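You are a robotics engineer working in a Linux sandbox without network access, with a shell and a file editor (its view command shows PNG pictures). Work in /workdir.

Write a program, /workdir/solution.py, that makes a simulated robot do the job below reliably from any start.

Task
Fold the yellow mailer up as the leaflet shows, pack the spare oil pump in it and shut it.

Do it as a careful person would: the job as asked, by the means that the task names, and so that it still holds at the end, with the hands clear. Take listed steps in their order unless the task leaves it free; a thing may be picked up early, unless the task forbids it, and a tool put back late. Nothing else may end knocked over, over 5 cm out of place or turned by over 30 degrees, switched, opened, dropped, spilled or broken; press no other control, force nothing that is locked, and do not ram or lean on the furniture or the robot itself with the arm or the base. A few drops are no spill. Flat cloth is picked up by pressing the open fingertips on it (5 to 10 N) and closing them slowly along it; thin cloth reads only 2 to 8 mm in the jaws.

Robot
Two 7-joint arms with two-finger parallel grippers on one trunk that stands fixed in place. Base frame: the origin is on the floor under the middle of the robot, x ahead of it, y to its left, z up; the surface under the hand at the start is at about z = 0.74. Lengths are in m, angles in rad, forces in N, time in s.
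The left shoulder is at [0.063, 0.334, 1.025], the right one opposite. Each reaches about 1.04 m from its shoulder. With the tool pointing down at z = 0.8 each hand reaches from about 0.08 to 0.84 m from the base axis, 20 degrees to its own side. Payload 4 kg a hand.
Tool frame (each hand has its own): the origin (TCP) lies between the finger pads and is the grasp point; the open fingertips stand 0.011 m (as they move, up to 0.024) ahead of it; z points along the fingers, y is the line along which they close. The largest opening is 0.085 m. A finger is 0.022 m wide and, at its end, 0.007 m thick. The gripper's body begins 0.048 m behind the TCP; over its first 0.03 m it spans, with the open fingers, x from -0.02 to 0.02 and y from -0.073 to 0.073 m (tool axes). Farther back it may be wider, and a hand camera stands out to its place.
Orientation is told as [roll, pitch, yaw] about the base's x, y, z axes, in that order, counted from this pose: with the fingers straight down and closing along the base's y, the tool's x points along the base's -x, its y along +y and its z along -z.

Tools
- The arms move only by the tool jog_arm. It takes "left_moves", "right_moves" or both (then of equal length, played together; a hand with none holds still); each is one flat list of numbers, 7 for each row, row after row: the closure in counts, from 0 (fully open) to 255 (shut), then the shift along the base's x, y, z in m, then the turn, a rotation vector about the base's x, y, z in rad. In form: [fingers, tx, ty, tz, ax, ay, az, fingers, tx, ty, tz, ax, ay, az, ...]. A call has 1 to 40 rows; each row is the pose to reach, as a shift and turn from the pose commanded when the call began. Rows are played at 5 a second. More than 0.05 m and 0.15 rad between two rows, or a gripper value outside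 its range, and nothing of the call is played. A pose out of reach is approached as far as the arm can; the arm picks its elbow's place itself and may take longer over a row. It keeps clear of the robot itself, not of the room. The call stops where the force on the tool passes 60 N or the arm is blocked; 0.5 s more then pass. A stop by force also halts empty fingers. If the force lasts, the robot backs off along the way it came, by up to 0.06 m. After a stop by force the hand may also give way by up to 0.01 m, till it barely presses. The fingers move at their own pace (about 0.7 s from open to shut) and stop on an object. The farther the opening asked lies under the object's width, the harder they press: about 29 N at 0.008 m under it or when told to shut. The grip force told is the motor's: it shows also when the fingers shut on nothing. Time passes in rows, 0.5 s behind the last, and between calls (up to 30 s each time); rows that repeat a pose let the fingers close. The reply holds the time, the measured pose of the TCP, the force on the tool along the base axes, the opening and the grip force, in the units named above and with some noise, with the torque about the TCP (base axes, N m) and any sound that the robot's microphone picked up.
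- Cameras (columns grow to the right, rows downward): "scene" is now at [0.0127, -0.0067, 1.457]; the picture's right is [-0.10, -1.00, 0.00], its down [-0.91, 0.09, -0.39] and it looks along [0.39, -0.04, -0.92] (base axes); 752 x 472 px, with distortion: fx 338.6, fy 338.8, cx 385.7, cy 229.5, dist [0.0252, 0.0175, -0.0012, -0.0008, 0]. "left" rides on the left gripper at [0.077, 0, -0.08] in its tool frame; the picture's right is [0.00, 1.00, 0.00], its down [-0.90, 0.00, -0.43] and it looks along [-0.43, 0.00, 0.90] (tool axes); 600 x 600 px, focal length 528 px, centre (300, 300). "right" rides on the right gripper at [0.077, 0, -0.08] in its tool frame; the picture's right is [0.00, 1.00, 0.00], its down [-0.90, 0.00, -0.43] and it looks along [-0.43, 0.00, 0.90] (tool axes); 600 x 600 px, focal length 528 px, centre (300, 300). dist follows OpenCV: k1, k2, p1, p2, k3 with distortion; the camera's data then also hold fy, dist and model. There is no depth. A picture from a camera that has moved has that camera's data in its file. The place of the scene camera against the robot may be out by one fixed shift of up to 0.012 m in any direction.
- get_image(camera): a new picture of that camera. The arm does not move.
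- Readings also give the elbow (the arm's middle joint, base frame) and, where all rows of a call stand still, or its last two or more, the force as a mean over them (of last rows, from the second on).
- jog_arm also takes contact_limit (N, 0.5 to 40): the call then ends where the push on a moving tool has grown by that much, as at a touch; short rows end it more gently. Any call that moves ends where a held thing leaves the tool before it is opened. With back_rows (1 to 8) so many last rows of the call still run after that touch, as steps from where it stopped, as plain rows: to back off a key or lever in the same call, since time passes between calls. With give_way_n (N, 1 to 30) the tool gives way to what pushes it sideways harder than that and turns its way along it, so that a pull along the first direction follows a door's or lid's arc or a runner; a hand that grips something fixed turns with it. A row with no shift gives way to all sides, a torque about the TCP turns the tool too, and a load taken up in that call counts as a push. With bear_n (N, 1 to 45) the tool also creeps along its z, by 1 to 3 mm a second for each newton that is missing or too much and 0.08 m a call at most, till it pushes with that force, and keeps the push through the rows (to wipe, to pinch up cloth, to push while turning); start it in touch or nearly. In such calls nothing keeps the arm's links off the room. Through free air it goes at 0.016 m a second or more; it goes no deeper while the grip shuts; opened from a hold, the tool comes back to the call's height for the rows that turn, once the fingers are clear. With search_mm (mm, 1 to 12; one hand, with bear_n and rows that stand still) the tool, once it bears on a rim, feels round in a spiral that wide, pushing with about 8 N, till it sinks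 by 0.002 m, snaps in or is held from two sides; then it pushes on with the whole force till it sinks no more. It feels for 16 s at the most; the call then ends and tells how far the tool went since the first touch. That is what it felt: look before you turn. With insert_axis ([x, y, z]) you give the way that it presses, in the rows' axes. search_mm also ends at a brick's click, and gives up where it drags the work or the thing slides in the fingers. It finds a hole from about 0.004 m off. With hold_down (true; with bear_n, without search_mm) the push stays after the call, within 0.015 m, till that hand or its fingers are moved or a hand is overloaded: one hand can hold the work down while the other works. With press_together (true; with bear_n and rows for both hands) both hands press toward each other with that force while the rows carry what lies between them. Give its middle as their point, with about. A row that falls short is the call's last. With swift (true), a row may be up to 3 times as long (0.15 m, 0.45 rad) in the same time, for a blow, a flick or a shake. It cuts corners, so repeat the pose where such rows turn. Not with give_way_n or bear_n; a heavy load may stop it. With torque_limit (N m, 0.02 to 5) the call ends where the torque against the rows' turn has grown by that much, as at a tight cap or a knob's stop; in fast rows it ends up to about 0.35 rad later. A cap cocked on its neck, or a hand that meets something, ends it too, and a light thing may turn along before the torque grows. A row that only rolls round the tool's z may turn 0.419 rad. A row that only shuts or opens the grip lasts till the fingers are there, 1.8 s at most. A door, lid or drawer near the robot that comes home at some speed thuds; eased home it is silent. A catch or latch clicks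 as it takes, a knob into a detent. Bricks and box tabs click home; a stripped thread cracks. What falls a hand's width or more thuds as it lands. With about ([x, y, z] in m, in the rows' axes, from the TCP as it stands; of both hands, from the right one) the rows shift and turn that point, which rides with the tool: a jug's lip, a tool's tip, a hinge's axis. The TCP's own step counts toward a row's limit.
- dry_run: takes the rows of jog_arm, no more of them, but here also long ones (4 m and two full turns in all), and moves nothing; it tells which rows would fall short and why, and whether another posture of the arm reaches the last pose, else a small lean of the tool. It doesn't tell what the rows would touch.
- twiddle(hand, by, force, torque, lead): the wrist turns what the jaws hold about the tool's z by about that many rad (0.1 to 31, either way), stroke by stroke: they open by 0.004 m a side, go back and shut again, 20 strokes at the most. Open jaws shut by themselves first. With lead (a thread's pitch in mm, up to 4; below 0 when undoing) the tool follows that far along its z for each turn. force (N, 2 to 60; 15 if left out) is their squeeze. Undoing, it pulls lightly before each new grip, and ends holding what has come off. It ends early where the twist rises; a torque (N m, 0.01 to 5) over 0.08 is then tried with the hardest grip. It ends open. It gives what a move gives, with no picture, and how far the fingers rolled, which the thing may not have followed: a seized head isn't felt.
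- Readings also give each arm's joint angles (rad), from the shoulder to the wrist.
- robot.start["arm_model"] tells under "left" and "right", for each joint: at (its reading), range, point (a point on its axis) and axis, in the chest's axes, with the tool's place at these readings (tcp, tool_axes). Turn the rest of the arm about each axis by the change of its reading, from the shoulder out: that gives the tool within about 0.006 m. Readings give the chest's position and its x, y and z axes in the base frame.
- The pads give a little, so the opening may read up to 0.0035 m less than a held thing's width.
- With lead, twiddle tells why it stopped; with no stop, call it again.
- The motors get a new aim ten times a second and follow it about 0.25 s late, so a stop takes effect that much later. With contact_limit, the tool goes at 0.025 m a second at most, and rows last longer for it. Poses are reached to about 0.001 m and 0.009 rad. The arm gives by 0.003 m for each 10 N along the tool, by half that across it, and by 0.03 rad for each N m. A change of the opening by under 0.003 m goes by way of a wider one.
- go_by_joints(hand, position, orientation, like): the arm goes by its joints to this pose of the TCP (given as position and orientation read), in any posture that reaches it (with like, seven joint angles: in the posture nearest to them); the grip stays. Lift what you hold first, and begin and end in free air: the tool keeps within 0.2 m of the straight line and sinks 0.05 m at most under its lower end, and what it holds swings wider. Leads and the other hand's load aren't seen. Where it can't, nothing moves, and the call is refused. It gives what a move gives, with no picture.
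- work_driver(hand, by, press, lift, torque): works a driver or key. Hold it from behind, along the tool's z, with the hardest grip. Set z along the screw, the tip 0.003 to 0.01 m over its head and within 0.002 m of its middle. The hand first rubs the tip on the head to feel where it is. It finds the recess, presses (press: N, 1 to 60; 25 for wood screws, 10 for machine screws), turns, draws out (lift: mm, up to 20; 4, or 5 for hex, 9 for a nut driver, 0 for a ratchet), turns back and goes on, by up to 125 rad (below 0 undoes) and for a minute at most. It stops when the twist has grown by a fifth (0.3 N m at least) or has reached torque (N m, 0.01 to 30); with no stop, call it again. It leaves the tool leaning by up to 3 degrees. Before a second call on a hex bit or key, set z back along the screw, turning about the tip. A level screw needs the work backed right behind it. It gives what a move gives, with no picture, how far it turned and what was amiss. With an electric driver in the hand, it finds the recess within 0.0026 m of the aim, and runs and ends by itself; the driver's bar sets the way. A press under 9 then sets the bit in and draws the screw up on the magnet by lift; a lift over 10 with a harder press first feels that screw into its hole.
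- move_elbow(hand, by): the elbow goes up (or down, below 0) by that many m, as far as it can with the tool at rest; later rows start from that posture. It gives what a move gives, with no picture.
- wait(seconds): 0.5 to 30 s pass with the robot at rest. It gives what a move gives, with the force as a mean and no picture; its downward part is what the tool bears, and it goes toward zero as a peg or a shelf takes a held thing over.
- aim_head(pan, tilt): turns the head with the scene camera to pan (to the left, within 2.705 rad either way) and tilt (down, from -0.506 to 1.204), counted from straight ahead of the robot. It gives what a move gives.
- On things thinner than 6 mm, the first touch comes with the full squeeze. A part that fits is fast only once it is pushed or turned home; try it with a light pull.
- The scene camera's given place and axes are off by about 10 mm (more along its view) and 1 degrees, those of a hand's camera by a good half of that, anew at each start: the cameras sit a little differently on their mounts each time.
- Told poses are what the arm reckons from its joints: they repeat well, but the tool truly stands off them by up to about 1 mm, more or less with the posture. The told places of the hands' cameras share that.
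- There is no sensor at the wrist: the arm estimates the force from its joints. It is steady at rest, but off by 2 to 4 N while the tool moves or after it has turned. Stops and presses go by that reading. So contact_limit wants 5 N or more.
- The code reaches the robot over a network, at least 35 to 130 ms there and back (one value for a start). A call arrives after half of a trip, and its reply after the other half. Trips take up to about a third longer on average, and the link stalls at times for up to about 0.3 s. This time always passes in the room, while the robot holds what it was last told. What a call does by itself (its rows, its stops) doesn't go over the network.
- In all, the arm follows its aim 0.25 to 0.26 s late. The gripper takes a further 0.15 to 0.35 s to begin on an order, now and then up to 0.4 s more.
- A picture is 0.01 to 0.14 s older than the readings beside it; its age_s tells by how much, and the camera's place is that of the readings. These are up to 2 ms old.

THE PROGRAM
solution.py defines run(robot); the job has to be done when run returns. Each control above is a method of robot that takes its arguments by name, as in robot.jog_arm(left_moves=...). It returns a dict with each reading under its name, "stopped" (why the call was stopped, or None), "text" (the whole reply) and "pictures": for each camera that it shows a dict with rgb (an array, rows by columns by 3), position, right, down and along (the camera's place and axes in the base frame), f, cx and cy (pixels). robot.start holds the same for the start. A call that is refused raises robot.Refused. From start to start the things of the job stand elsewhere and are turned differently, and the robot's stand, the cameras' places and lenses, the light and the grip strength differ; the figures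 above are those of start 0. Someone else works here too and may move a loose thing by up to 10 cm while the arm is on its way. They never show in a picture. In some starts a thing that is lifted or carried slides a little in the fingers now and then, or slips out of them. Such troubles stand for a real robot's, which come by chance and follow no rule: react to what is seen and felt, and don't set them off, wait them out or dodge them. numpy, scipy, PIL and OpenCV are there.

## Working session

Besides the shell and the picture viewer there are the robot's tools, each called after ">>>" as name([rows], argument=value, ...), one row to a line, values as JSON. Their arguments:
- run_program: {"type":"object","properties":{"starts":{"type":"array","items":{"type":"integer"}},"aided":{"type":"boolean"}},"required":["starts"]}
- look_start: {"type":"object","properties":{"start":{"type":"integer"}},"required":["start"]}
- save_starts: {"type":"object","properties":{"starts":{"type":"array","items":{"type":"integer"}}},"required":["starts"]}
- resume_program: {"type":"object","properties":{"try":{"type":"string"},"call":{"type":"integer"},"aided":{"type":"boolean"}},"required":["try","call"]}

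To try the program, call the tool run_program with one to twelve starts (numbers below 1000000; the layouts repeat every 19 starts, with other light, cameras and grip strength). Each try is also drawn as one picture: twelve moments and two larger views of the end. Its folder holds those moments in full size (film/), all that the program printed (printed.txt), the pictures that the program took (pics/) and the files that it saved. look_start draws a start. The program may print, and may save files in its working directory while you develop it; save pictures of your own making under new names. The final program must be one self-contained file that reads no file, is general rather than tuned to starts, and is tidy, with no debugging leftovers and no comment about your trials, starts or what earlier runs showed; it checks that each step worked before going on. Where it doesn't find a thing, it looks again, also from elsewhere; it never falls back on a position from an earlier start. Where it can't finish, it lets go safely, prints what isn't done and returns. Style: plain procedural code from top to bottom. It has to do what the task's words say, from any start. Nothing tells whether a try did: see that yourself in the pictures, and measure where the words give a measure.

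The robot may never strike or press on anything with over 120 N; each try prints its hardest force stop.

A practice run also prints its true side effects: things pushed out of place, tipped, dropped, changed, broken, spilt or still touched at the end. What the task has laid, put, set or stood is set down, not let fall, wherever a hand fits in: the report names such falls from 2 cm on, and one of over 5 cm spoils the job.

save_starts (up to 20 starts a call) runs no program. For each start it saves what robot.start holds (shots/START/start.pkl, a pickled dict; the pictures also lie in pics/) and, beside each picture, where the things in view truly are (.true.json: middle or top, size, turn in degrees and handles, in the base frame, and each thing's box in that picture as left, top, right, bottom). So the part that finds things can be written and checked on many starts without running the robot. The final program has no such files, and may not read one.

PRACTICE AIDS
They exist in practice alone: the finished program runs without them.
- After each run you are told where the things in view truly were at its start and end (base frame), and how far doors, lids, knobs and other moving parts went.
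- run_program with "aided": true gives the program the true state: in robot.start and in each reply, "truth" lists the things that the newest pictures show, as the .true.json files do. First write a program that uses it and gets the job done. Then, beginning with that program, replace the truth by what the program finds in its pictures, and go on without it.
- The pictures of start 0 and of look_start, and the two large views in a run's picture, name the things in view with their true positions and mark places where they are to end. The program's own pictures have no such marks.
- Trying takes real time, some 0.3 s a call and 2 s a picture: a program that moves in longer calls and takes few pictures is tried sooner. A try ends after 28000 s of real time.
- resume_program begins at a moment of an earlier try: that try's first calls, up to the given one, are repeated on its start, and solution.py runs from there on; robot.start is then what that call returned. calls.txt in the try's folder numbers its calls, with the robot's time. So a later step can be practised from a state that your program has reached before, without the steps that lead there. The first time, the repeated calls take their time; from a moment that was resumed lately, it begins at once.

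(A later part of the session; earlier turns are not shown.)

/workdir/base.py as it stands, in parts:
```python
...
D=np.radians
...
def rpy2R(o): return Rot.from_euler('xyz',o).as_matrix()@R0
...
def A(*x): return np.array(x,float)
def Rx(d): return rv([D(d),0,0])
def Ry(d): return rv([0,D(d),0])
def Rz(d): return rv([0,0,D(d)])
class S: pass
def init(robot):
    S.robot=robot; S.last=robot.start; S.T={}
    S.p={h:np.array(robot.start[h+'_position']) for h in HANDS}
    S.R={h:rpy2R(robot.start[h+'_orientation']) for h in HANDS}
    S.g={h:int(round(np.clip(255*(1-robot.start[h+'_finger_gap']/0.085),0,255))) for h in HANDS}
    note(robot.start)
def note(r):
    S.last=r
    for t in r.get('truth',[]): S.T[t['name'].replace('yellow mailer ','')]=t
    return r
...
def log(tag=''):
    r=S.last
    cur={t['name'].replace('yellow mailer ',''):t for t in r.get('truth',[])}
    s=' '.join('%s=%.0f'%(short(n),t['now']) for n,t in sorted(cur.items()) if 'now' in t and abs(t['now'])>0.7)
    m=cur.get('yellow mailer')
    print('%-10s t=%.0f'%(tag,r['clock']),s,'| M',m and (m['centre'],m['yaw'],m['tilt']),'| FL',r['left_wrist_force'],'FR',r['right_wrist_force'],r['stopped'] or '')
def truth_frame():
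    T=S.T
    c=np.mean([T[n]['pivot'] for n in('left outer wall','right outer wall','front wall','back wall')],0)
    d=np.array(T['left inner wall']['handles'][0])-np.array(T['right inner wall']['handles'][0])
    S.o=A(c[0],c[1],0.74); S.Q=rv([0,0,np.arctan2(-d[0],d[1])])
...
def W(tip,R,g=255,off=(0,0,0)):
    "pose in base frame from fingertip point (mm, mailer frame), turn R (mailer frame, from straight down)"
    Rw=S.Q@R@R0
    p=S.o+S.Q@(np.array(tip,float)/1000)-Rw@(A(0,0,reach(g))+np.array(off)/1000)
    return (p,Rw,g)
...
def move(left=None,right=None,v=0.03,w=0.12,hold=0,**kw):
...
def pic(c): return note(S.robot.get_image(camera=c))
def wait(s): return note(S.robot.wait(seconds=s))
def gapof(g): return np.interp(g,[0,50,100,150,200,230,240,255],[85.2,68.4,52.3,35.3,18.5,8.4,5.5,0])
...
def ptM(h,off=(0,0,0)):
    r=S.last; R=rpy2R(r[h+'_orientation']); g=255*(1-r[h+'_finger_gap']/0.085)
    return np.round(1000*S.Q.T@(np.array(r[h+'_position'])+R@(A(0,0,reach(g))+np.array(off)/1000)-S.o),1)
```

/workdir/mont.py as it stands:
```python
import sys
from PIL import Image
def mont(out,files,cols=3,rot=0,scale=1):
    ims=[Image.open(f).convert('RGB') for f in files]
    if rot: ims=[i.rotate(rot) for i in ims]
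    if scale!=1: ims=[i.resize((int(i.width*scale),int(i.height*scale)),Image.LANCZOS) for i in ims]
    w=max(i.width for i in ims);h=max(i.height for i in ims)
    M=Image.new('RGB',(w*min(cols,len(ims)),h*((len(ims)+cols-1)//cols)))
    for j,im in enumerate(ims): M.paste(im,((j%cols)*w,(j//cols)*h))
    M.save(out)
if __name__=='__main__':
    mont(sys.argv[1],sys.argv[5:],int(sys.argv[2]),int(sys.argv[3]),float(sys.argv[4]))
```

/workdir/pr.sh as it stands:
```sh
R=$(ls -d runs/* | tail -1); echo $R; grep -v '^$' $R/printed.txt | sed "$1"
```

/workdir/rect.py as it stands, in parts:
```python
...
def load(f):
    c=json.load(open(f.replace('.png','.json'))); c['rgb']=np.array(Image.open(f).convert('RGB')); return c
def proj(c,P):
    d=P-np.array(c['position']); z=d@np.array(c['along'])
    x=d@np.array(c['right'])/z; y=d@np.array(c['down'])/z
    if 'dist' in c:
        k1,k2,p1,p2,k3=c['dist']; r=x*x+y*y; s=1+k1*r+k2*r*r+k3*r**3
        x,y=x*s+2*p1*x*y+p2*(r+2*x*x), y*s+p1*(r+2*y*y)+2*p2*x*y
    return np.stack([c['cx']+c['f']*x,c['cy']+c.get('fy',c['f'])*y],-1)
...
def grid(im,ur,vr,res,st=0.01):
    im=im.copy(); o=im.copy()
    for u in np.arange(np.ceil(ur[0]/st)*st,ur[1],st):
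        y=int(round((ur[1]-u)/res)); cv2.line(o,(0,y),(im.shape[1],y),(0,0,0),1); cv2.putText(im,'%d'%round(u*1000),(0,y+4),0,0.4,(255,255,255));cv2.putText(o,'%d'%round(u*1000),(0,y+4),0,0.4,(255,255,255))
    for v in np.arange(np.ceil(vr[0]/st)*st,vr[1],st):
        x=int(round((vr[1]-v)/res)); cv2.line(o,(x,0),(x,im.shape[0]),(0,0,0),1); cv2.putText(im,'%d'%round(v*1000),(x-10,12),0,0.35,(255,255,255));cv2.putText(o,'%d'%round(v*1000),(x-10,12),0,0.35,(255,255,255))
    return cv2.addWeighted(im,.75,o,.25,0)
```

```bash
cd /workdir; cat base.py > solution.py; cat >> solution.py <<'EOF'
def run(robot):
    init(robot)
    note(robot.aim_head(pan=0.3,tilt=1.0)); pic('scene')
    truth_frame(); print(S.o,S.Q[:,0])
    RL=Ry(10)@Rx(-30)@Rz(-90)
    RR=Ry(-6)@Rz(-90)
    g=100; off=(0,-gapof(g)/2,0); V=-30
    move(left=W((42,V,120),RL),right=W((-120,V,120),RR,g,off))
    move(left=W((42,V,15),RL),right=W((-116,V,10),RR,g,off))
    move(left=W((42,V,-7),RL),right=W((-116,V,-0.5),RR,g,off),v=0.005); log('R'); print(ptM('right',off))
    L=W((38,V,-7),RL)
    way=[W((u,V,0),RR,g,off) for u in (-111,-106,-102,-100)]
    for a in (4,9,15,22,29,36,43,50):
        r=54.5; e=11*np.cos(D(a))
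        way.append(W((-56.5-r*np.cos(D(a))+e,V,0+(r-3)*np.sin(D(a))),RR,g,off))
    move(left=L,right=way);log('lift');print(ptM('right',off))
    move(right=[W((-100,V,38),RR,g,off),W((-120,V,20),RR,g,off)],v=0.005); log('rel'); wait(5); log('wait')
    RR=Ry(-15)@Rz(-90)
    move(right=W((-135,V,30),RR,255))
    def at(a,r=42,d=9): return W((-56.5-r*np.cos(D(a))-d*np.sin(D(a)),V,1.5+r*np.sin(D(a))-d*np.cos(D(a))),RR,255)
    move(right=W((-125,V,8),RR,255))
    for top in (60,90,110,130,145):
        move(right=[at(a) for a in np.arange(25,top+1,5)],v=0.01); log('to%d'%top)
        if top==110: pic('scene'); wait(5); log('held')
        move(right=[at(a) for a in np.arange(top,24,-10)],v=0.01); log('rel');wait(5); log('wait')
    wait(30);log('wait');pic('scene')
    print('\n'*3000)
EOF
```

```text
(no output)
```

>>> run_program(starts=[0], aided=true)

```text
start 0: the program ran to its end; ended at 120 s after 29 calls; force stops 0; side effects: spares mailer is still touched; picture: runs/009_start0/film.png
truly, at the start (base frame, m): yellow mailer middle [0.459, 0.181, 0.741], turned -92.0 degrees; spare oil pump middle [0.448, -0.183, 0.757], turned 137.0 degrees; yellow mailer inside top [0.463, 0.181, 0.743], turned -92.0 degrees; yellow mailer left inner wall middle [0.466, 0.358, 0.741], turned to 0.0 degrees (shut 90.0, open 0.0); yellow mailer left wall top middle [0.465, 0.328, 0.741], turned to 0.0 degrees (shut 90.0, open 0.0); yellow mailer left outer wall middle [0.464, 0.297, 0.741], turned to -0.0 degrees (shut 90.0, open 0.0); yellow mailer right inner wall middle [0.451, 0.004, 0.741], turned to 0.0 degrees (shut 90.0, open 0.0); yellow mailer left back ear middle [0.546, 0.287, 0.741], turned to 0.0 degrees (shut 90.0, open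 0.0); yellow mailer right wall top middle [0.452, 0.035, 0.741], turned to 0.0 degrees (shut 90.0, open 0.0); yellow mailer left front ear middle [0.381, 0.295, 0.741], turned to -0.0 degrees (shut 90.0, open 0.0); yellow mailer left lid wing middle [0.63, 0.271, 0.741], turned to 0.0 degrees (shut 90.0, open 0.0); yellow mailer right back ear middle [0.537, 0.068, 0.741], turned to 0.0 degrees (shut 90.0, open 0.0); yellow mailer right outer wall middle [0.454, 0.065, 0.741], turned to -0.0 degrees (shut 90.0, open 0.0); yellow mailer back wall middle [0.543, 0.178, 0.741], turned to -0.0 degrees (shut 90.0, open 0.0); yellow mailer right lid wing middle [0.622, 0.077, 0.741], turned to 0.0 degrees (shut 90.0, open 0.0); yellow mailer front wall middle [0.375, 0.185, 0.741], turned to 0.0 degrees (shut 90.0, open 0.0)
truly, at the end (base frame, m): yellow mailer middle [0.465, 0.181, 0.741], turned -93.0 degrees; spare oil pump middle [0.448, -0.183, 0.757], turned 137.0 degrees; yellow mailer inside top [0.469, 0.181, 0.743], turned -93.0 degrees; yellow mailer back wall middle [0.55, 0.177, 0.742], turned to 0.1 degrees (shut 90.0, open 0.0); yellow mailer front wall middle [0.398, 0.185, 0.766], turned to 65.3 degrees (shut 90.0, open 0.0); yellow mailer right front ear middle [0.392, 0.075, 0.765], turned to -0.1 degrees (shut 90.0, open 0.0); yellow mailer right outer wall middle [0.459, 0.066, 0.742], turned to 0.4 degrees (shut 90.0, open 0.0); yellow mailer lid middle [0.632, 0.173, 0.742], turned to -0.2 degrees (shut 90.0, open 0.0); yellow mailer left back ear middle [0.554, 0.287, 0.742], turned to 0.1 degrees (shut 90.0, open 0.0); yellow mailer right wall top middle [0.458, 0.035, 0.742], turned to -0.0 degrees (shut 90.0, open 0.0); yellow mailer left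 outer wall middle [0.472, 0.297, 0.742], turned to 0.0 degrees (shut 90.0, open 0.0); yellow mailer left front ear middle [0.404, 0.295, 0.765], turned to -0.0 degrees (shut 90.0, open 0.0); yellow mailer right inner wall middle [0.456, 0.005, 0.742], turned to -0.0 degrees (shut 90.0, open 0.0); yellow mailer left lid wing middle [0.638, 0.27, 0.742], turned to -0.0 degrees (shut 90.0, open 0.0); yellow mailer left wall top middle [0.473, 0.328, 0.742], turned to -0.0 degrees (shut 90.0, open 0.0); yellow mailer left inner wall middle [0.475, 0.358, 0.742], turned to -0.0 degrees (shut 90.0, open 0.0)
truly, parts that move: yellow mailer left inner wall turns from 90 (shut) to 0 (open) degrees: 0 at the start, 0 to 0 on the way, -0 at the end; yellow mailer left wall top turns from 90 (shut) to 0 (open) degrees: 0 at the start, 0 to 0 on the way, -0 at the end; yellow mailer left outer wall turns from 90 (shut) to 0 (open) degrees: -0 at the start, -0 to 0.1 on the way, 0 at the end; yellow mailer right inner wall turns from 90 (shut) to 0 (open) degrees: 0 at the start, 0 to 0 on the way, -0 at the end; yellow mailer left back ear turns from 90 (shut) to 0 (open) degrees: 0 at the start, 0 to 0.1 on the way, 0.1 at the end; yellow mailer right wall top turns from 90 (shut) to 0 (open) degrees: 0 at the start, 0 to 0 on the way, -0 at the end; yellow mailer left front ear turns from 90 (shut) to 0 (open) degrees: -0 at the start, -0 to -0 on the way, -0 at the end; yellow mailer left lid wing turns from 90 (shut) to 0 (open) degrees: 0 at the start, 0 to 0 on the way, -0 at the end
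```

```bash
cd /workdir; sh pr.sh 's/| M.*| FL/| FL/' 
```

```text
runs/009_start0
[0.4585 0.1815 0.74  ] [ 0.99906573 -0.04321658 -0.        ]
R          t=10  | FL [-7.6, 6.3, 32.6] FR [-2.0, 1.6, 0.4] 
[-116.4  -29.8    1.3]
lift       t=13 fw=44 | FL [1.7, 3.7, 29.3] FR [-12.6, 0.3, 0.6] 
[-92.3 -30.2  40.1]
rel        t=15 fw=18 | FL [1.6, 3.6, 30.3] FR [-1.6, 1.5, -0.8] 
wait       t=21 fw=18 | FL [1.4, 3.7, 30.5] FR [-1.9, 1.3, -1.0] 
to60       t=26 fw=52 row=1 | FL [4.1, 3.8, 28.5] FR [-14.9, -0.2, 5.0] 
rel        t=27 fw=26 row=1 | FL [4.4, 3.4, 28.7] FR [-16.2, 0.3, 4.2] 
wait       t=33 fw=26 row=1 | FL [4.9, 3.8, 28.4] FR [-15.5, 0.4, 4.5] 
to90       t=36 fw=81 row=1 | FL [4.8, 3.5, 28.4] FR [-10.0, 0.2, 4.1] 
rel        t=38 fw=26 row=1 | FL [5.1, 3.1, 28.1] FR [-18.3, 1.2, 6.2] 
wait       t=44 fw=26 row=1 | FL [5.4, 3.4, 28.1] FR [-18.7, 1.4, 6.1] 
to110      t=48 fw=97 row=1 | FL [5.2, 3.2, 28.2] FR [-5.6, 1.0, 3.1] 
held       t=54 fw=98 row=1 | FL [4.8, 2.9, 28.4] FR [-4.1, 0.4, 3.0] 
rel        t=56 fw=28 row=1 | FL [5.2, 2.8, 28.5] FR [-15.8, 1.5, 6.8] 
wait       t=62 fw=27 row=1 | FL [5.3, 2.6, 28.6] FR [-15.9, 0.9, 5.9] 
to130      t=67 fw=115 row=1 | FL [5.9, 2.5, 29.2] FR [-4.6, 3.7, 3.7] 
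rel        t=70 fw=28 row=1 | FL [6.2, 2.3, 29.0] FR [-14.9, -0.2, 7.0] 
wait       t=75 fw=27 row=1 | FL [6.1, 2.2, 28.4] FR [-15.6, 0.1, 6.0] 
to145      t=81 fw=129 | FL [6.0, 2.5, 29.1] FR [-5.8, 1.2, 1.6] 
rel        t=84 fw=65 | FL [5.2, 2.2, 29.1] FR [-3.0, 2.0, -0.8] 
wait       t=90 fw=65 | FL [5.1, 2.3, 29.5] FR [-1.7, 2.4, -2.2] 
wait       t=120 fw=65 | FL [3.9, 1.7, 29.6] FR [-4.8, 3.5, -3.1] 
```

```bash
cd /workdir; cat base.py > solution.py; cat >> solution.py <<'EOF'
def run(robot):
    init(robot)
    S.o=A(0.5,0,0.74); S.Q=np.eye(3)
    # left camera looks along -y horizontally
    RL=Rx(-64.5)@Rz(-90)
    move(left=W((0,250,220),Rx(-20)@Rz(-90),0),right=W((0,-150,200),Rz(-90),255))
    for yaw,g in ((-90,255),(-90,0),(-180,255),(-180,0),(-180,128)):
        move(left=W((0,170,215),RL,0),right=W((0,-20,230),Rz(yaw),g),hold=3); pic('left')
        print(S.last['right_position'],S.last['right_orientation'],S.last['right_finger_gap'])
    move(left=W((0,300,300),RL,0),right=W((0,-120,230),Rz(-180),0),hold=3); pic('left')
    print(S.last['right_position'],S.last['right_orientation'],S.last['right_finger_gap'])
    move(right=W((0,-120,230),Rz(-270),0),hold=3); pic('left')
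    print(S.last['right_position'],S.last['right_orientation'],S.last['right_finger_gap'])
    print('\n'*3000)
EOF
```

```text
(no output)
```

>>> run_program(starts=[0])

```text
start 0: the program crashed; ended at 6 s after 3 calls; force stops 0; side effects: none; picture: runs/010_start0/film.png
truly, at the start (base frame, m): yellow mailer middle [0.459, 0.181, 0.741], turned -92.0 degrees; spare oil pump middle [0.448, -0.183, 0.757], turned 137.0 degrees; yellow mailer inside top [0.463, 0.181, 0.743], turned -92.0 degrees; yellow mailer left inner wall middle [0.466, 0.358, 0.741], turned to 0.0 degrees (shut 90.0, open 0.0); yellow mailer left wall top middle [0.465, 0.328, 0.741], turned to 0.0 degrees (shut 90.0, open 0.0); yellow mailer left outer wall middle [0.464, 0.297, 0.741], turned to -0.0 degrees (shut 90.0, open 0.0); yellow mailer right inner wall middle [0.451, 0.004, 0.741], turned to 0.0 degrees (shut 90.0, open 0.0); yellow mailer left back ear middle [0.546, 0.287, 0.741], turned to 0.0 degrees (shut 90.0, open 0.0); yellow mailer right wall top middle [0.452, 0.035, 0.741], turned to 0.0 degrees (shut 90.0, open 0.0); yellow mailer left front ear middle [0.381, 0.295, 0.741], turned to -0.0 degrees (shut 90.0, open 0.0); yellow mailer left lid wing middle [0.63, 0.271, 0.741], turned to 0.0 degrees (shut 90.0, open 0.0); yellow mailer right back ear middle [0.537, 0.068, 0.741], turned to 0.0 degrees (shut 90.0, open 0.0); yellow mailer right outer wall middle [0.454, 0.065, 0.741], turned to -0.0 degrees (shut 90.0, open 0.0); yellow mailer back wall middle [0.543, 0.178, 0.741], turned to -0.0 degrees (shut 90.0, open 0.0); yellow mailer right lid wing middle [0.622, 0.077, 0.741], turned to 0.0 degrees (shut 90.0, open 0.0); yellow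 mailer front wall middle [0.375, 0.185, 0.741], turned to 0.0 degrees (shut 90.0, open 0.0)
truly, at the end (base frame, m): yellow mailer middle [0.459, 0.181, 0.741], turned -92.0 degrees; spare oil pump middle [0.448, -0.183, 0.757], turned 137.0 degrees; yellow mailer inside top [0.463, 0.181, 0.743], turned -92.0 degrees; yellow mailer back wall middle [0.543, 0.178, 0.741], turned to -0.0 degrees (shut 90.0, open 0.0); yellow mailer left back ear middle [0.546, 0.287, 0.741], turned to 0.0 degrees (shut 90.0, open 0.0); yellow mailer right back ear middle [0.537, 0.068, 0.741], turned to 0.0 degrees (shut 90.0, open 0.0); yellow mailer left outer wall middle [0.464, 0.297, 0.741], turned to -0.0 degrees (shut 90.0, open 0.0); yellow mailer right outer wall middle [0.454, 0.065, 0.741], turned to -0.0 degrees (shut 90.0, open 0.0); yellow mailer front wall middle [0.375, 0.185, 0.741], turned to 0.0 degrees (shut 90.0, open 0.0); yellow mailer lid middle [0.625, 0.174, 0.741], turned to -0.0 degrees (shut 90.0, open 0.0); yellow mailer right inner wall middle [0.451, 0.004, 0.741], turned to 0.0 degrees (shut 90.0, open 0.0); yellow mailer right wall top middle [0.452, 0.035, 0.741], turned to 0.0 degrees (shut 90.0, open 0.0); yellow mailer left wall top middle [0.465, 0.328, 0.741], turned to 0.0 degrees (shut 90.0, open 0.0); yellow mailer left lid wing middle [0.63, 0.271, 0.741], turned to 0.0 degrees (shut 90.0, open 0.0); yellow mailer right lid wing middle [0.622, 0.077, 0.741], turned to 0.0 degrees (shut 90.0, open 0.0); yellow mailer left front ear middle [0.381, 0.295, 0.741], turned to -0.0 degrees (shut 90.0, open 0.0)
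truly, parts that move: yellow mailer left inner wall turns from 90 (shut) to 0 (open) degrees: 0 at the start, 0 to 0 on the way, 0 at the end; yellow mailer left wall top turns from 90 (shut) to 0 (open) degrees: 0 at the start, 0 to 0 on the way, 0 at the end; yellow mailer left outer wall turns from 90 (shut) to 0 (open) degrees: -0 at the start, -0 to -0 on the way, -0 at the end; yellow mailer right inner wall turns from 90 (shut) to 0 (open) degrees: 0 at the start, 0 to 0 on the way, 0 at the end; yellow mailer left back ear turns from 90 (shut) to 0 (open) degrees: 0 at the start, 0 to 0 on the way, 0 at the end; yellow mailer right wall top turns from 90 (shut) to 0 (open) degrees: 0 at the start, 0 to 0 on the way, 0 at the end; yellow mailer left front ear turns from 90 (shut) to 0 (open) degrees: -0 at the start, -0 to -0 on the way, -0 at the end; yellow mailer left lid wing turns from 90 (shut) to 0 (open) degrees: 0 at the start, 0 to 0 on the way, 0 at the end
Traceback (most recent call last):
  File "solution.py", line 94, in run
    print(S.last['right_position'],S.last['right_orientation'],S.last['right_finger_gap'])
          ~~~~~~^^^^^^^^^^^^^^^^^^
KeyError: 'right_position'
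```

```bash
cd /workdir; sh pr.sh '' ; R=$(ls -d runs/* | tail -1); python3 mont.py v/a.png 4 180 0.8 $(ls $R/pics/*left.png | tail -7)
```

```text
runs/010_start0
Traceback (most recent call last):
  File "solution.py", line 94, in run
    print(S.last['right_position'],S.last['right_orientation'],S.last['right_finger_gap'])
          ~~~~~~^^^^^^^^^^^^^^^^^^
KeyError: 'right_position'
```

View /workdir/v/a.png

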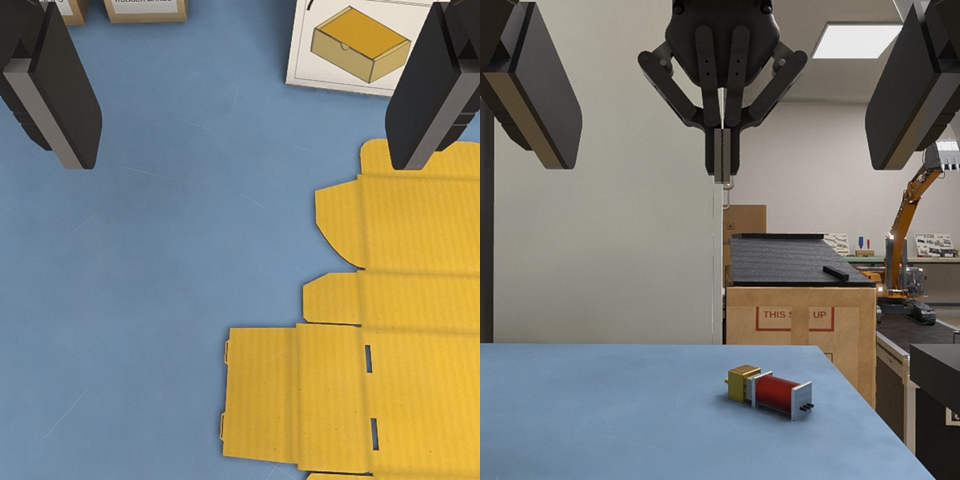

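```bash
cd /workdir; python3 - <<'EOF'
s=open('base.py').read()
s=s.replace("def note(r):\n    S.last=r\n","def note(r):\n    S.last={**S.last,**r}\n")
open('base.py','w').write(s)
EOF
cat base.py > solution.py; cat >> solution.py <<'EOF'
def run(robot):
    init(robot)
    S.o=A(0.5,0,0.74); S.Q=np.eye(3)
    RL=Rx(-64.5)@Rz(-90)
    move(left=W((0,250,220),Rx(-20)@Rz(-90),0),right=W((0,-150,200),Rz(-90),255))
    for yaw,g in ((-90,255),(-90,0),(-180,255),(-180,0)):
        move(left=W((0,170,250),RL,0),right=W((0,-20,160),Rz(yaw),g),hold=3); pic('left')
        print(S.last['right_position'],S.last['right_orientation'],S.last['right_finger_gap'])
    move(left=W((0,300,400),RL,0),right=W((0,-60,160),Rz(-180),0),hold=3); pic('left')
    print(S.last['right_position'],S.last['right_orientation'],S.last['right_finger_gap'])
    move(right=W((0,-60,160),Rz(-270),0),hold=3); pic('left')
    print(S.last['right_position'],S.last['right_orientation'],S.last['right_finger_gap'])
    print('\n'*3000)
EOF
```

```text
(no output)
```

>>> run_program(starts=[0], aided=true)

```text
start 0: the program ran to its end; ended at 20 s after 13 calls; force stops 0; side effects: none; picture: runs/011_start0/film.png
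truly, at the start (base frame, m): yellow mailer middle [0.459, 0.181, 0.741], turned -92.0 degrees; spare oil pump middle [0.448, -0.183, 0.757], turned 137.0 degrees; yellow mailer inside top [0.463, 0.181, 0.743], turned -92.0 degrees; yellow mailer left inner wall middle [0.466, 0.358, 0.741], turned to 0.0 degrees (shut 90.0, open 0.0); yellow mailer left wall top middle [0.465, 0.328, 0.741], turned to 0.0 degrees (shut 90.0, open 0.0); yellow mailer left outer wall middle [0.464, 0.297, 0.741], turned to -0.0 degrees (shut 90.0, open 0.0); yellow mailer right inner wall middle [0.451, 0.004, 0.741], turned to 0.0 degrees (shut 90.0, open 0.0); yellow mailer left back ear middle [0.546, 0.287, 0.741], turned to 0.0 degrees (shut 90.0, open 0.0); yellow mailer right wall top middle [0.452, 0.035, 0.741], turned to 0.0 degrees (shut 90.0, open 0.0); yellow mailer left front ear middle [0.381, 0.295, 0.741], turned to -0.0 degrees (shut 90.0, open 0.0); yellow mailer left lid wing middle [0.63, 0.271, 0.741], turned to 0.0 degrees (shut 90.0, open 0.0); yellow mailer right back ear middle [0.537, 0.068, 0.741], turned to 0.0 degrees (shut 90.0, open 0.0); yellow mailer right outer wall middle [0.454, 0.065, 0.741], turned to -0.0 degrees (shut 90.0, open 0.0); yellow mailer back wall middle [0.543, 0.178, 0.741], turned to -0.0 degrees (shut 90.0, open 0.0); yellow mailer right lid wing middle [0.622, 0.077, 0.741], turned to 0.0 degrees (shut 90.0, open 0.0); yellow mailer front wall middle [0.375, 0.185, 0.741], turned to 0.0 degrees (shut 90.0, open 0.0)
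truly, at the end (base frame, m): yellow mailer middle [0.459, 0.181, 0.741], turned -92.0 degrees; spare oil pump middle [0.448, -0.183, 0.757], turned 137.0 degrees; yellow mailer inside top [0.463, 0.181, 0.743], turned -92.0 degrees; yellow mailer right inner wall middle [0.451, 0.004, 0.741], turned to 0.0 degrees (shut 90.0, open 0.0); yellow mailer right wall top middle [0.452, 0.035, 0.741], turned to 0.0 degrees (shut 90.0, open 0.0); yellow mailer right back ear middle [0.537, 0.068, 0.741], turned to 0.0 degrees (shut 90.0, open 0.0); yellow mailer right outer wall middle [0.454, 0.065, 0.741], turned to -0.0 degrees (shut 90.0, open 0.0); yellow mailer right lid wing middle [0.622, 0.077, 0.741], turned to 0.0 degrees (shut 90.0, open 0.0); yellow mailer right front ear middle [0.371, 0.075, 0.741], turned to -0.0 degrees (shut 90.0, open 0.0); yellow mailer back wall middle [0.543, 0.178, 0.741], turned to -0.0 degrees (shut 90.0, open 0.0); yellow mailer lid middle [0.625, 0.174, 0.741], turned to -0.0 degrees (shut 90.0, open 0.0); yellow mailer front wall middle [0.375, 0.185, 0.741], turned to 0.0 degrees (shut 90.0, open 0.0); yellow mailer tuck flap middle [0.703, 0.171, 0.741], turned to -0.0 degrees (shut 90.0, open 0.0); yellow mailer left back ear middle [0.546, 0.287, 0.741], turned to 0.0 degrees (shut 90.0, open 0.0); yellow mailer left lid wing middle [0.63, 0.271, 0.741], turned to 0.0 degrees (shut 90.0, open 0.0); yellow mailer left outer wall middle [0.464, 0.297, 0.741], turned to -0.0 degrees (shut 90.0, open 0.0)
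truly, parts that move: yellow mailer left inner wall turns from 90 (shut) to 0 (open) degrees: 0 at the start, 0 to 0 on the way, 0 at the end; yellow mailer left wall top turns from 90 (shut) to 0 (open) degrees: 0 at the start, 0 to 0 on the way, 0 at the end; yellow mailer left outer wall turns from 90 (shut) to 0 (open) degrees: -0 at the start, -0 to -0 on the way, -0 at the end; yellow mailer right inner wall turns from 90 (shut) to 0 (open) degrees: 0 at the start, 0 to 0 on the way, 0 at the end; yellow mailer left back ear turns from 90 (shut) to 0 (open) degrees: 0 at the start, 0 to 0 on the way, 0 at the end; yellow mailer right wall top turns from 90 (shut) to 0 (open) degrees: 0 at the start, 0 to 0 on the way, 0 at the end; yellow mailer left front ear turns from 90 (shut) to 0 (open) degrees: -0 at the start, -0 to -0 on the way, -0 at the end; yellow mailer left lid wing turns from 90 (shut) to 0 (open) degrees: 0 at the start, 0 to 0 on the way, 0 at the end
```

```bash
cd /workdir; sh pr.sh '' ; cat > sil.py <<'EOF'
from rect import *
import glob,re,sys
from base import rpy2R
R=sorted(glob.glob('runs/*'))[-1]
fs=sorted(glob.glob(R+'/pics/*left.png'))[1:]
L=[l for l in open(R+'/printed.txt') if l.startswith('[')]
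ims=[]
for f,l in zip(fs,L):
    c=load(f); n=[float(x) for x in re.findall(r'-?\d+\.\d+',l)]
    p=np.array(n[:3]); Rt=rpy2R(n[3:6])
    k=0 if abs(Rt[0,0])>0.5 else 1
    big=len(ims)>=4
    zr,xr,res=((-0.36,0.04),(-0.13,0.13),0.0006) if big else ((-0.15,0.035),(-0.1,0.1) ,0.0004)
    z=np.arange(zr[0],zr[1],res); x=np.arange(xr[0],xr[1],res); Z,X=np.meshgrid(z,x,indexing='ij')
    P=p+Z[...,None]*Rt[:,2]+X[...,None]*Rt[:,k]
    q=proj(c,P).astype(np.float32)-.5
    im=cv2.remap(c['rgb'],q[...,0],q[...,1],cv2.INTER_CUBIC)
    im=(255*(im/255.)**0.55).astype(np.uint8)
    ims.append(grid(im,(-zr[1],-zr[0]),(-xr[1],-xr[0]),res,0.02))
M=np.zeros((930,1450,3),np.uint8)
for j in range(4): h,w=ims[j].shape[:2]; M[(j//2)*465:(j//2)*465+h,(j%2)*500:(j%2)*500+w]=ims[j]
h,w=ims[4].shape[:2]; M[:h,1005:1005+w]=ims[4]
Image.fromarray(M).save('v/a.png')
EOF
python3 sil.py
```

```text
runs/011_start0
[0.5003, -0.0197, 0.9239] [-0.002, -0.002, -1.573] 0.0
[0.5002, -0.0194, 0.9107] [-0.002, -0.002, -1.573] 0.0847
[0.4998, -0.0202, 0.9241] [-0.002, 0.004, 3.14] 0.0
[0.4997, -0.0205, 0.9111] [0.0, 0.002, 3.14] 0.0852
[0.4998, -0.0598, 0.9113] [-0.002, 0.002, 3.142] 0.0852
[0.5003, -0.0603, 0.9112] [0.0, -0.002, 1.572] 0.0852
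```

View /workdir/v/a.png

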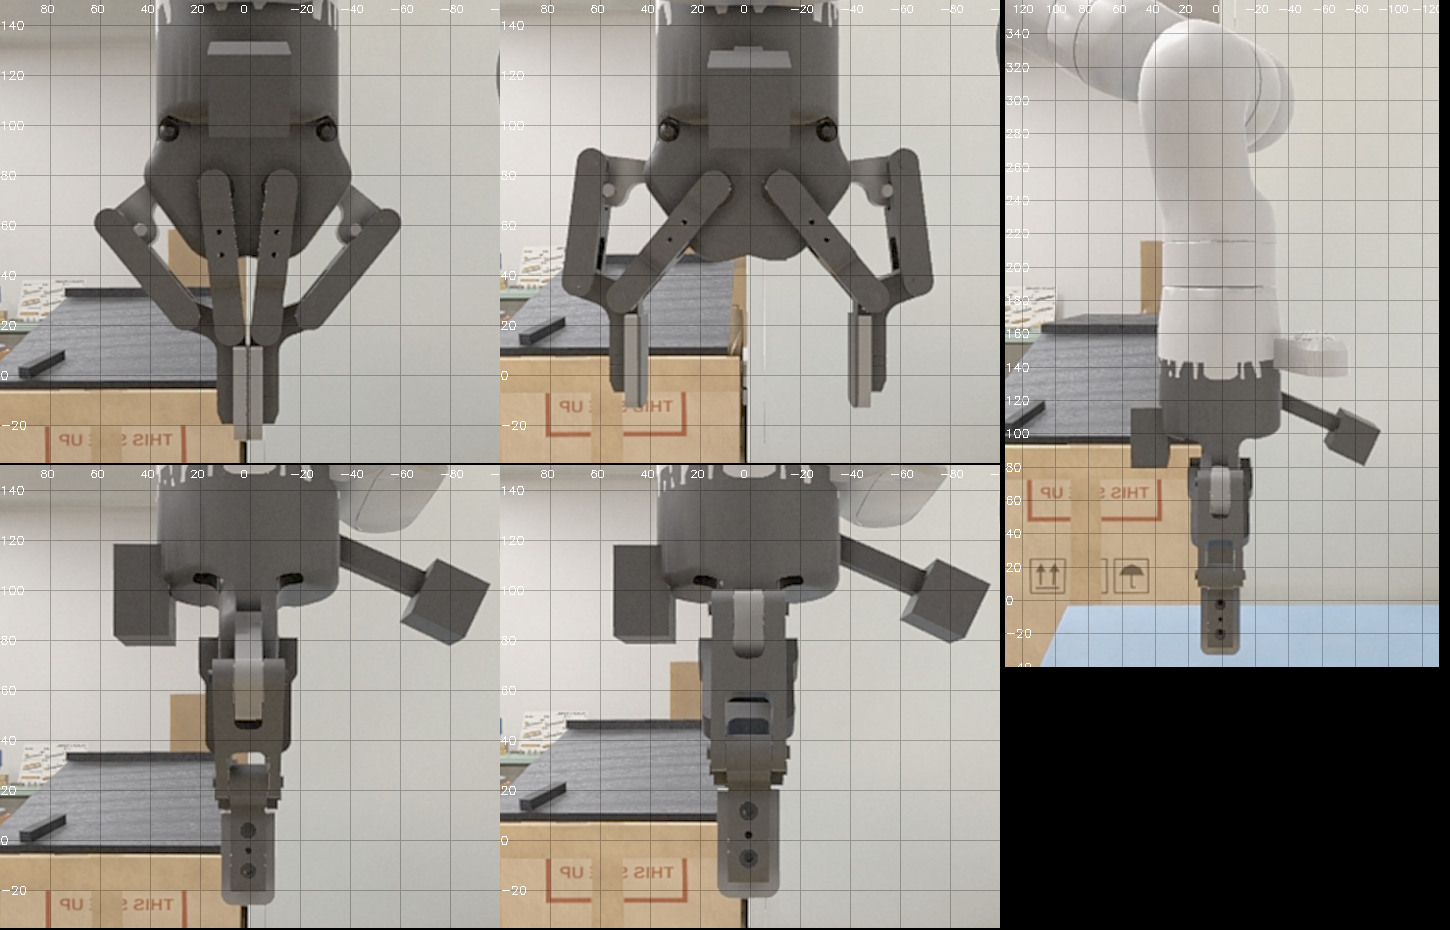

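```bash
cd /workdir; cat base.py > solution.py; cat >> solution.py <<'EOF'
def run(robot):
    init(robot)
    note(robot.aim_head(pan=0.3,tilt=1.0)); pic('scene')
    truth_frame()
    RL=Ry(15)@Rx(-25)@Rz(-90)
    RR=Ry(-6)@Rz(-90)
    g=100; off=(0,-gapof(g)/2,0); V=-30
    move(left=W((48,V,120),RL),right=W((-120,V,120),RR,g,off))
    move(left=W((48,V,15),RL),right=W((-116,V,10),RR,g,off))
    move(left=W((48,V,-7),RL),right=W((-116,V,-0.5),RR,g,off),v=0.005); log('R'); print(ptM('right',off))
    L=W((42,V,-7),RL)
    way=[W((u,V,0),RR,g,off) for u in (-111,-106,-102,-100)]
    for a in (4,9,15,22,29,36,43,50):
        r=54.5; e=11*np.cos(D(a))
        way.append(W((-56.5-r*np.cos(D(a))+e,V,0+(r-3)*np.sin(D(a))),RR,g,off))
    move(left=L,right=way);log('lift');print(ptM('right',off))
    move(right=[W((-100,V,38),RR,g,off),W((-120,V,35),RR,g,off)],v=0.005); log('rel')
    move(left=W((45,V,-1),RL))
    truth_frame(); log('')
    RR=Ry(-30)
    move(right=W((-135,V,50),RR,255))
    def at(a,r=42):
        h=A(-56.5,V,1.5); d=A(-np.cos(D(a)),0,np.sin(D(a))); n=A(-np.sin(D(a)),0,-np.cos(D(a)))
        P=h+54*d+1.5*n+12*(RR@A(0,0,-1)) if a<60 else h+r*d+1.5*n
        P[2]=max(P[2],12)
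        return W(P,RR,255,(-11,0,0))
    move(right=W((-130,V,13),RR,255,(-11,0,0)))
    lo=20
    for top in (60,90,90,110,130,150,150,165):
        move(right=[at(a) for a in np.arange(lo,top+1,5)],v=0.01); log('to%d'%top)
        move(right=[at(a) for a in np.arange(top,lo-1,-10)],v=0.01); log('rel');wait(3); log('wait')
    move(right=[at(a) for a in np.arange(lo,top+1,5)],v=0.01); log('to%d'%top); wait(30); log('held');pic('scene')
    move(right=[at(a) for a in np.arange(top,lo-1,-10)],v=0.01); log('rel');wait(3); log('wait')
    wait(30);log('wait');pic('scene')
    print('\n'*3000)
EOF
```

```text
(no output)
```

>>> run_program(starts=[0], aided=true)

```text
start 0: the program ran to its end; ended at 183 s after 41 calls; force stops 0; side effects: spares mailer is still touched; picture: runs/012_start0/film.png
truly, at the start (base frame, m): yellow mailer middle [0.459, 0.181, 0.741], turned -92.0 degrees; spare oil pump middle [0.448, -0.183, 0.757], turned 137.0 degrees; yellow mailer inside top [0.463, 0.181, 0.743], turned -92.0 degrees; yellow mailer left inner wall middle [0.466, 0.358, 0.741], turned to 0.0 degrees (shut 90.0, open 0.0); yellow mailer left wall top middle [0.465, 0.328, 0.741], turned to 0.0 degrees (shut 90.0, open 0.0); yellow mailer left outer wall middle [0.464, 0.297, 0.741], turned to -0.0 degrees (shut 90.0, open 0.0); yellow mailer right inner wall middle [0.451, 0.004, 0.741], turned to 0.0 degrees (shut 90.0, open 0.0); yellow mailer left back ear middle [0.546, 0.287, 0.741], turned to 0.0 degrees (shut 90.0, open 0.0); yellow mailer right wall top middle [0.452, 0.035, 0.741], turned to 0.0 degrees (shut 90.0, open 0.0); yellow mailer left front ear middle [0.381, 0.295, 0.741], turned to -0.0 degrees (shut 90.0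, open 0.0); yellow mailer left lid wing middle [0.63, 0.271, 0.741], turned to 0.0 degrees (shut 90.0, open 0.0); yellow mailer right back ear middle [0.537, 0.068, 0.741], turned to 0.0 degrees (shut 90.0, open 0.0); yellow mailer right outer wall middle [0.454, 0.065, 0.741], turned to -0.0 degrees (shut 90.0, open 0.0); yellow mailer back wall middle [0.543, 0.178, 0.741], turned to -0.0 degrees (shut 90.0, open 0.0); yellow mailer right lid wing middle [0.622, 0.077, 0.741], turned to 0.0 degrees (shut 90.0, open 0.0); yellow mailer front wall middle [0.375, 0.185, 0.741], turned to 0.0 degrees (shut 90.0, open 0.0)
truly, at the end (base frame, m): yellow mailer middle [0.472, 0.181, 0.741], turned -91.0 degrees; spare oil pump middle [0.448, -0.183, 0.757], turned 137.0 degrees; yellow mailer inside top [0.476, 0.181, 0.743], turned -91.0 degrees; yellow mailer back wall middle [0.556, 0.18, 0.744], turned to 4.9 degrees (shut 90.0, open 0.0); yellow mailer front wall middle [0.39, 0.183, 0.751], turned to 21.4 degrees (shut 90.0, open 0.0); yellow mailer right front ear middle [0.389, 0.073, 0.751], turned to -0.0 degrees (shut 90.0, open 0.0); yellow mailer right back ear middle [0.552, 0.07, 0.744], turned to 0.3 degrees (shut 90.0, open 0.0); yellow mailer right outer wall middle [0.47, 0.065, 0.742], turned to 0.7 degrees (shut 90.0, open 0.0); yellow mailer lid middle [0.638, 0.178, 0.751], turned to -0.3 degrees (shut 90.0, open 0.0); yellow mailer right wall top middle [0.469, 0.035, 0.742], turned to -0.0 degrees (shut 90.0, open 0.0); yellow mailer left back ear middle [0.557, 0.289, 0.744], turned to 0.1 degrees (shut 90.0, open 0.0); yellow mailer left outer wall middle [0.475, 0.297, 0.742], turned to 0.7 degrees (shut 90.0, open 0.0); yellow mailer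 left front ear middle [0.394, 0.293, 0.751], turned to -0.0 degrees (shut 90.0, open 0.0); yellow mailer right lid wing middle [0.637, 0.081, 0.751], turned to 0.1 degrees (shut 90.0, open 0.0); yellow mailer right inner wall middle [0.468, 0.004, 0.743], turned to -0.0 degrees (shut 90.0, open 0.0); yellow mailer left wall top middle [0.475, 0.328, 0.742], turned to -0.0 degrees (shut 90.0, open 0.0)
truly, parts that move: yellow mailer left inner wall turns from 90 (shut) to 0 (open) degrees: 0 at the start, 0 to 0 on the way, -0 at the end; yellow mailer left wall top turns from 90 (shut) to 0 (open) degrees: 0 at the start, 0 to 0 on the way, -0 at the end; yellow mailer left outer wall turns from 90 (shut) to 0 (open) degrees: -0 at the start, -0 to 2.3 on the way, 0.7 at the end; yellow mailer right inner wall turns from 90 (shut) to 0 (open) degrees: 0 at the start, 0 to 0 on the way, -0 at the end; yellow mailer left back ear turns from 90 (shut) to 0 (open) degrees: 0 at the start, 0 to 0.1 on the way, 0.1 at the end; yellow mailer right wall top turns from 90 (shut) to 0 (open) degrees: 0 at the start, 0 to 0 on the way, -0 at the end; yellow mailer left front ear turns from 90 (shut) to 0 (open) degrees: -0 at the start, -0 to -0 on the way, -0 at the end; yellow mailer left lid wing turns from 90 (shut) to 0 (open) degrees: 0 at the start, 0 to 0 on the way, 0 at the end
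```

```bash
cd /workdir; sh pr.sh 's/| M.*| FL/| FL/' 
```

```text
runs/012_start0
R          t=8  | FL [-7.3, 4.3, 30.5] FR [-2.4, 1.5, 1.0] 
[-115.8  -30.2    1.3]
lift       t=11 fw=45 row=1 | FL [5.3, 2.6, 25.8] FR [-13.1, 0.9, 1.9] 
[-92.9 -29.6  40.3]
rel        t=13 fw=18 row=1 | FL [4.8, 2.4, 26.3] FR [-3.8, 0.9, -1.4] 
           t=14 fw=18 row=1 | FL [4.4, 2.4, 16.3] FR [-4.0, 1.6, -1.3] 
to60       t=21 bw=8 fw=42 low=1 row=1 | FL [3.5, 2.6, 19.2] FR [-5.5, -0.5, -2.5] 
rel        t=23 fw=23 low=1 row=1 | FL [3.8, 2.0, 17.2] FR [-3.4, 1.2, -2.3] 
wait       t=26 fw=23 low=1 row=1 | FL [3.5, 2.1, 17.1] FR [-3.6, 0.1, -1.8] 
to90       t=30 bw=14 fw=47 low=2 row=2 | FL [4.4, 1.5, 19.0] FR [-10.7, -0.5, -0.8] 
rel        t=32 fw=25 low=1 row=1 | FL [3.3, 2.6, 16.2] FR [-2.0, -0.4, -0.4] 
wait       t=36 fw=25 low=1 row=1 | FL [3.3, 2.5, 16.3] FR [-2.8, 0.4, -1.1] 
to90       t=39 bw=14 fw=47 low=2 row=2 | FL [4.3, 1.9, 19.3] FR [-12.4, 0.4, -2.3] 
rel        t=42 fw=24 low=1 row=1 | FL [3.1, 2.3, 16.5] FR [-2.8, -0.2, -1.3] 
wait       t=45 fw=24 low=1 row=1 | FL [3.0, 2.3, 16.3] FR [-3.4, -0.4, -0.6] 
to110      t=50 bw=20 fw=44 low=2 row=2 | FL [4.9, 1.8, 20.9] FR [-12.3, -0.5, -0.3] 
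rel        t=52 bw=5 fw=25 low=1 row=1 | FL [3.9, 1.5, 16.7] FR [-1.0, -0.7, -1.4] 
wait       t=56 bw=5 fw=25 low=1 row=1 | FL [3.4, 1.2, 16.7] FR [-0.4, -1.4, -1.8] 
to130      t=61 bw=9 fw=53 low=2 row=2 | FL [12.3, 1.7, 20.9] FR [-21.8, 1.7, -1.3] 
rel        t=64 bw=5 fw=26 low=1 row=1 | FL [5.6, 1.3, 15.9] FR [-1.5, -1.1, -0.9] 
wait       t=68 bw=5 fw=26 low=1 row=1 | FL [5.6, 1.7, 16.1] FR [-1.8, 0.4, -1.2] 
to150      t=74 bw=5 fw=26 low=1 row=1 | FL [4.3, 1.3, 16.0] FR [-2.9, 0.8, -0.7] 
rel        t=77 bw=5 fw=26 low=1 row=1 | FL [3.8, 1.4, 15.9] FR [-2.5, -0.3, 0.7] 
wait       t=81 bw=5 fw=26 low=1 row=1 | FL [3.5, 1.5, 16.2] FR [-1.3, 0.8, -0.7] 
to150      t=87 bw=5 fw=26 low=1 row=1 | FL [2.8, 1.2, 16.4] FR [-2.2, -0.8, -1.6] 
rel        t=90 bw=5 fw=26 low=1 row=1 | FL [2.9, 1.2, 17.2] FR [-2.0, 0.8, -1.2] 
wait       t=94 bw=5 fw=26 low=1 row=1 | FL [2.7, 1.1, 17.1] FR [-1.6, 0.9, -1.0] 
to165      t=100 bw=5 fw=26 low=1 row=1 | FL [2.4, 0.8, 16.8] FR [-3.2, -0.1, -0.6] 
rel        t=104 bw=5 fw=24 low=1 row=1 | FL [2.5, 0.8, 16.9] FR [-2.6, 1.4, -1.8] 
wait       t=107 bw=5 fw=24 low=1 row=1 | FL [2.4, 0.7, 16.8] FR [-3.5, 1.1, -2.0] 
to165      t=114 bw=5 fw=24 low=1 row=1 | FL [2.1, 0.6, 17.1] FR [-2.3, 0.8, -0.7] 
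held       t=145 bw=5 fw=24 low=1 row=1 | FL [1.4, 1.3, 17.3] FR [-3.2, -0.2, -0.7] 
rel        t=148 bw=5 fw=21 low=1 | FL [1.5, 1.5, 17.7] FR [-2.6, 0.1, -1.2] 
wait       t=152 bw=5 fw=21 low=1 | FL [1.3, 1.5, 17.8] FR [-3.1, 0.3, -1.0] 
wait       t=183 bw=5 fw=21 | FL [1.0, 1.2, 17.7] FR [-2.8, 1.1, -1.6] 
```

```bash
cd /workdir; sed -i 's/W((48,V,/W((24,V,/g; s/W((42,V,-7)/W((19,V,-7)/; s/W((45,V,-1)/W((22,V,-5)/; s/RL=Ry(15)@Rx(-25)@Rz(-90)/RL=Ry(20)@Rx(-25)@Rz(-90)/' solution.py; grep -n "RL" solution.py
```

```text
90:    RL=Ry(20)@Rx(-25)@Rz(-90)
93:    move(left=W((24,V,120),RL),right=W((-120,V,120),RR,g,off))
94:    move(left=W((24,V,15),RL),right=W((-116,V,10),RR,g,off))
95:    move(left=W((24,V,-7),RL),right=W((-116,V,-0.5),RR,g,off),v=0.005); log('R'); print(ptM('right',off))
96:    L=W((19,V,-7),RL)
103:    move(left=W((22,V,-5),RL))
```

>>> run_program(starts=[0], aided=true)

```text
start 0: the program ran to its end; ended at 183 s after 41 calls; force stops 0; side effects: spares mailer is still touched; picture: runs/013_start0/film.png
truly, at the start (base frame, m): yellow mailer middle [0.459, 0.181, 0.741], turned -92.0 degrees; spare oil pump middle [0.448, -0.183, 0.757], turned 137.0 degrees; yellow mailer inside top [0.463, 0.181, 0.743], turned -92.0 degrees; yellow mailer left inner wall middle [0.466, 0.358, 0.741], turned to 0.0 degrees (shut 90.0, open 0.0); yellow mailer left wall top middle [0.465, 0.328, 0.741], turned to 0.0 degrees (shut 90.0, open 0.0); yellow mailer left outer wall middle [0.464, 0.297, 0.741], turned to -0.0 degrees (shut 90.0, open 0.0); yellow mailer right inner wall middle [0.451, 0.004, 0.741], turned to 0.0 degrees (shut 90.0, open 0.0); yellow mailer left back ear middle [0.546, 0.287, 0.741],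 turned to 0.0 degrees (shut 90.0, open 0.0); yellow mailer right wall top middle [0.452, 0.035, 0.741], turned to 0.0 degrees (shut 90.0, open 0.0); yellow mailer left front ear middle [0.381, 0.295, 0.741], turned to -0.0 degrees (shut 90.0, open 0.0); yellow mailer left lid wing middle [0.63, 0.271, 0.741], turned to 0.0 degrees (shut 90.0, open 0.0); yellow mailer right back ear middle [0.537, 0.068, 0.741], turned to 0.0 degrees (shut 90.0, open 0.0); yellow mailer right outer wall middle [0.454, 0.065, 0.741], turned to -0.0 degrees (shut 90.0, open 0.0); yellow mailer back wall middle [0.543, 0.178, 0.741], turned to -0.0 degrees (shut 90.0, open 0.0); yellow mailer right lid wing middle [0.622, 0.077, 0.741], turned to 0.0 degrees (shut 90.0, open 0.0); yellow mailer front wall middle [0.375, 0.185, 0.741], turned to 0.0 degrees (shut 90.0, open 0.0)
truly, at the end (base frame, m): yellow mailer middle [0.46, 0.181, 0.741], turned -92.0 degrees; spare oil pump middle [0.448, -0.183, 0.757], turned 137.0 degrees; yellow mailer inside top [0.464, 0.181, 0.743], turned -92.0 degrees; yellow mailer back wall middle [0.544, 0.178, 0.741], turned to 0.0 degrees (shut 90.0, open 0.0); yellow mailer front wall middle [0.405, 0.183, 0.769], turned to 92.0 degrees (shut 90.0, open 0.0); yellow mailer right front ear middle [0.388, 0.078, 0.768], turned to -30.6 degrees (shut 90.0, open 0.0); yellow mailer right outer wall middle [0.456, 0.065, 0.742], turned to 0.1 degrees (shut 90.0, open 0.0); yellow mailer right back ear middle [0.539, 0.068, 0.742], turned to 0.0 degrees (shut 90.0, open 0.0); yellow mailer lid middle [0.627, 0.175, 0.742], turned to -0.0 degrees (shut 90.0, open 0.0); yellow mailer left outer wall middle [0.465, 0.297, 0.742], turned to 0.0 degrees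 (shut 90.0, open 0.0); yellow mailer left back ear middle [0.547, 0.288, 0.742], turned to 0.0 degrees (shut 90.0, open 0.0); yellow mailer left front ear middle [0.396, 0.29, 0.768], turned to -30.6 degrees (shut 90.0, open 0.0); yellow mailer right lid wing middle [0.624, 0.078, 0.742], turned to 0.0 degrees (shut 90.0, open 0.0); yellow mailer left wall top middle [0.466, 0.328, 0.742], turned to -0.0 degrees (shut 90.0, open 0.0); yellow mailer left lid wing middle [0.632, 0.271, 0.742], turned to -0.0 degrees (shut 90.0, open 0.0); yellow mailer left inner wall middle [0.467, 0.358, 0.742], turned to -0.0 degrees (shut 90.0, open 0.0)
truly, parts that move: yellow mailer left inner wall turns from 90 (shut) to 0 (open) degrees: 0 at the start, 0 to 0 on the way, -0 at the end; yellow mailer left wall top turns from 90 (shut) to 0 (open) degrees: 0 at the start, 0 to 0 on the way, -0 at the end; yellow mailer left outer wall turns from 90 (shut) to 0 (open) degrees: -0 at the start, -0 to -0 on the way, 0 at the end; yellow mailer right inner wall turns from 90 (shut) to 0 (open) degrees: 0 at the start, 0 to 0 on the way, -0 at the end; yellow mailer left back ear turns from 90 (shut) to 0 (open) degrees: 0 at the start, 0 to 0 on the way, 0 at the end; yellow mailer right wall top turns from 90 (shut) to 0 (open) degrees: 0 at the start, 0 to 0 on the way, -0 at the end; yellow mailer left front ear turns from 90 (shut) to 0 (open) degrees: -0 at the start, -55.7 to -0 on the way, -30.6 at the end; yellow mailer left lid wing turns from 90 (shut) to 0 (open) degrees: 0 at the start, 0 to 0 on the way, -0 at the end
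```

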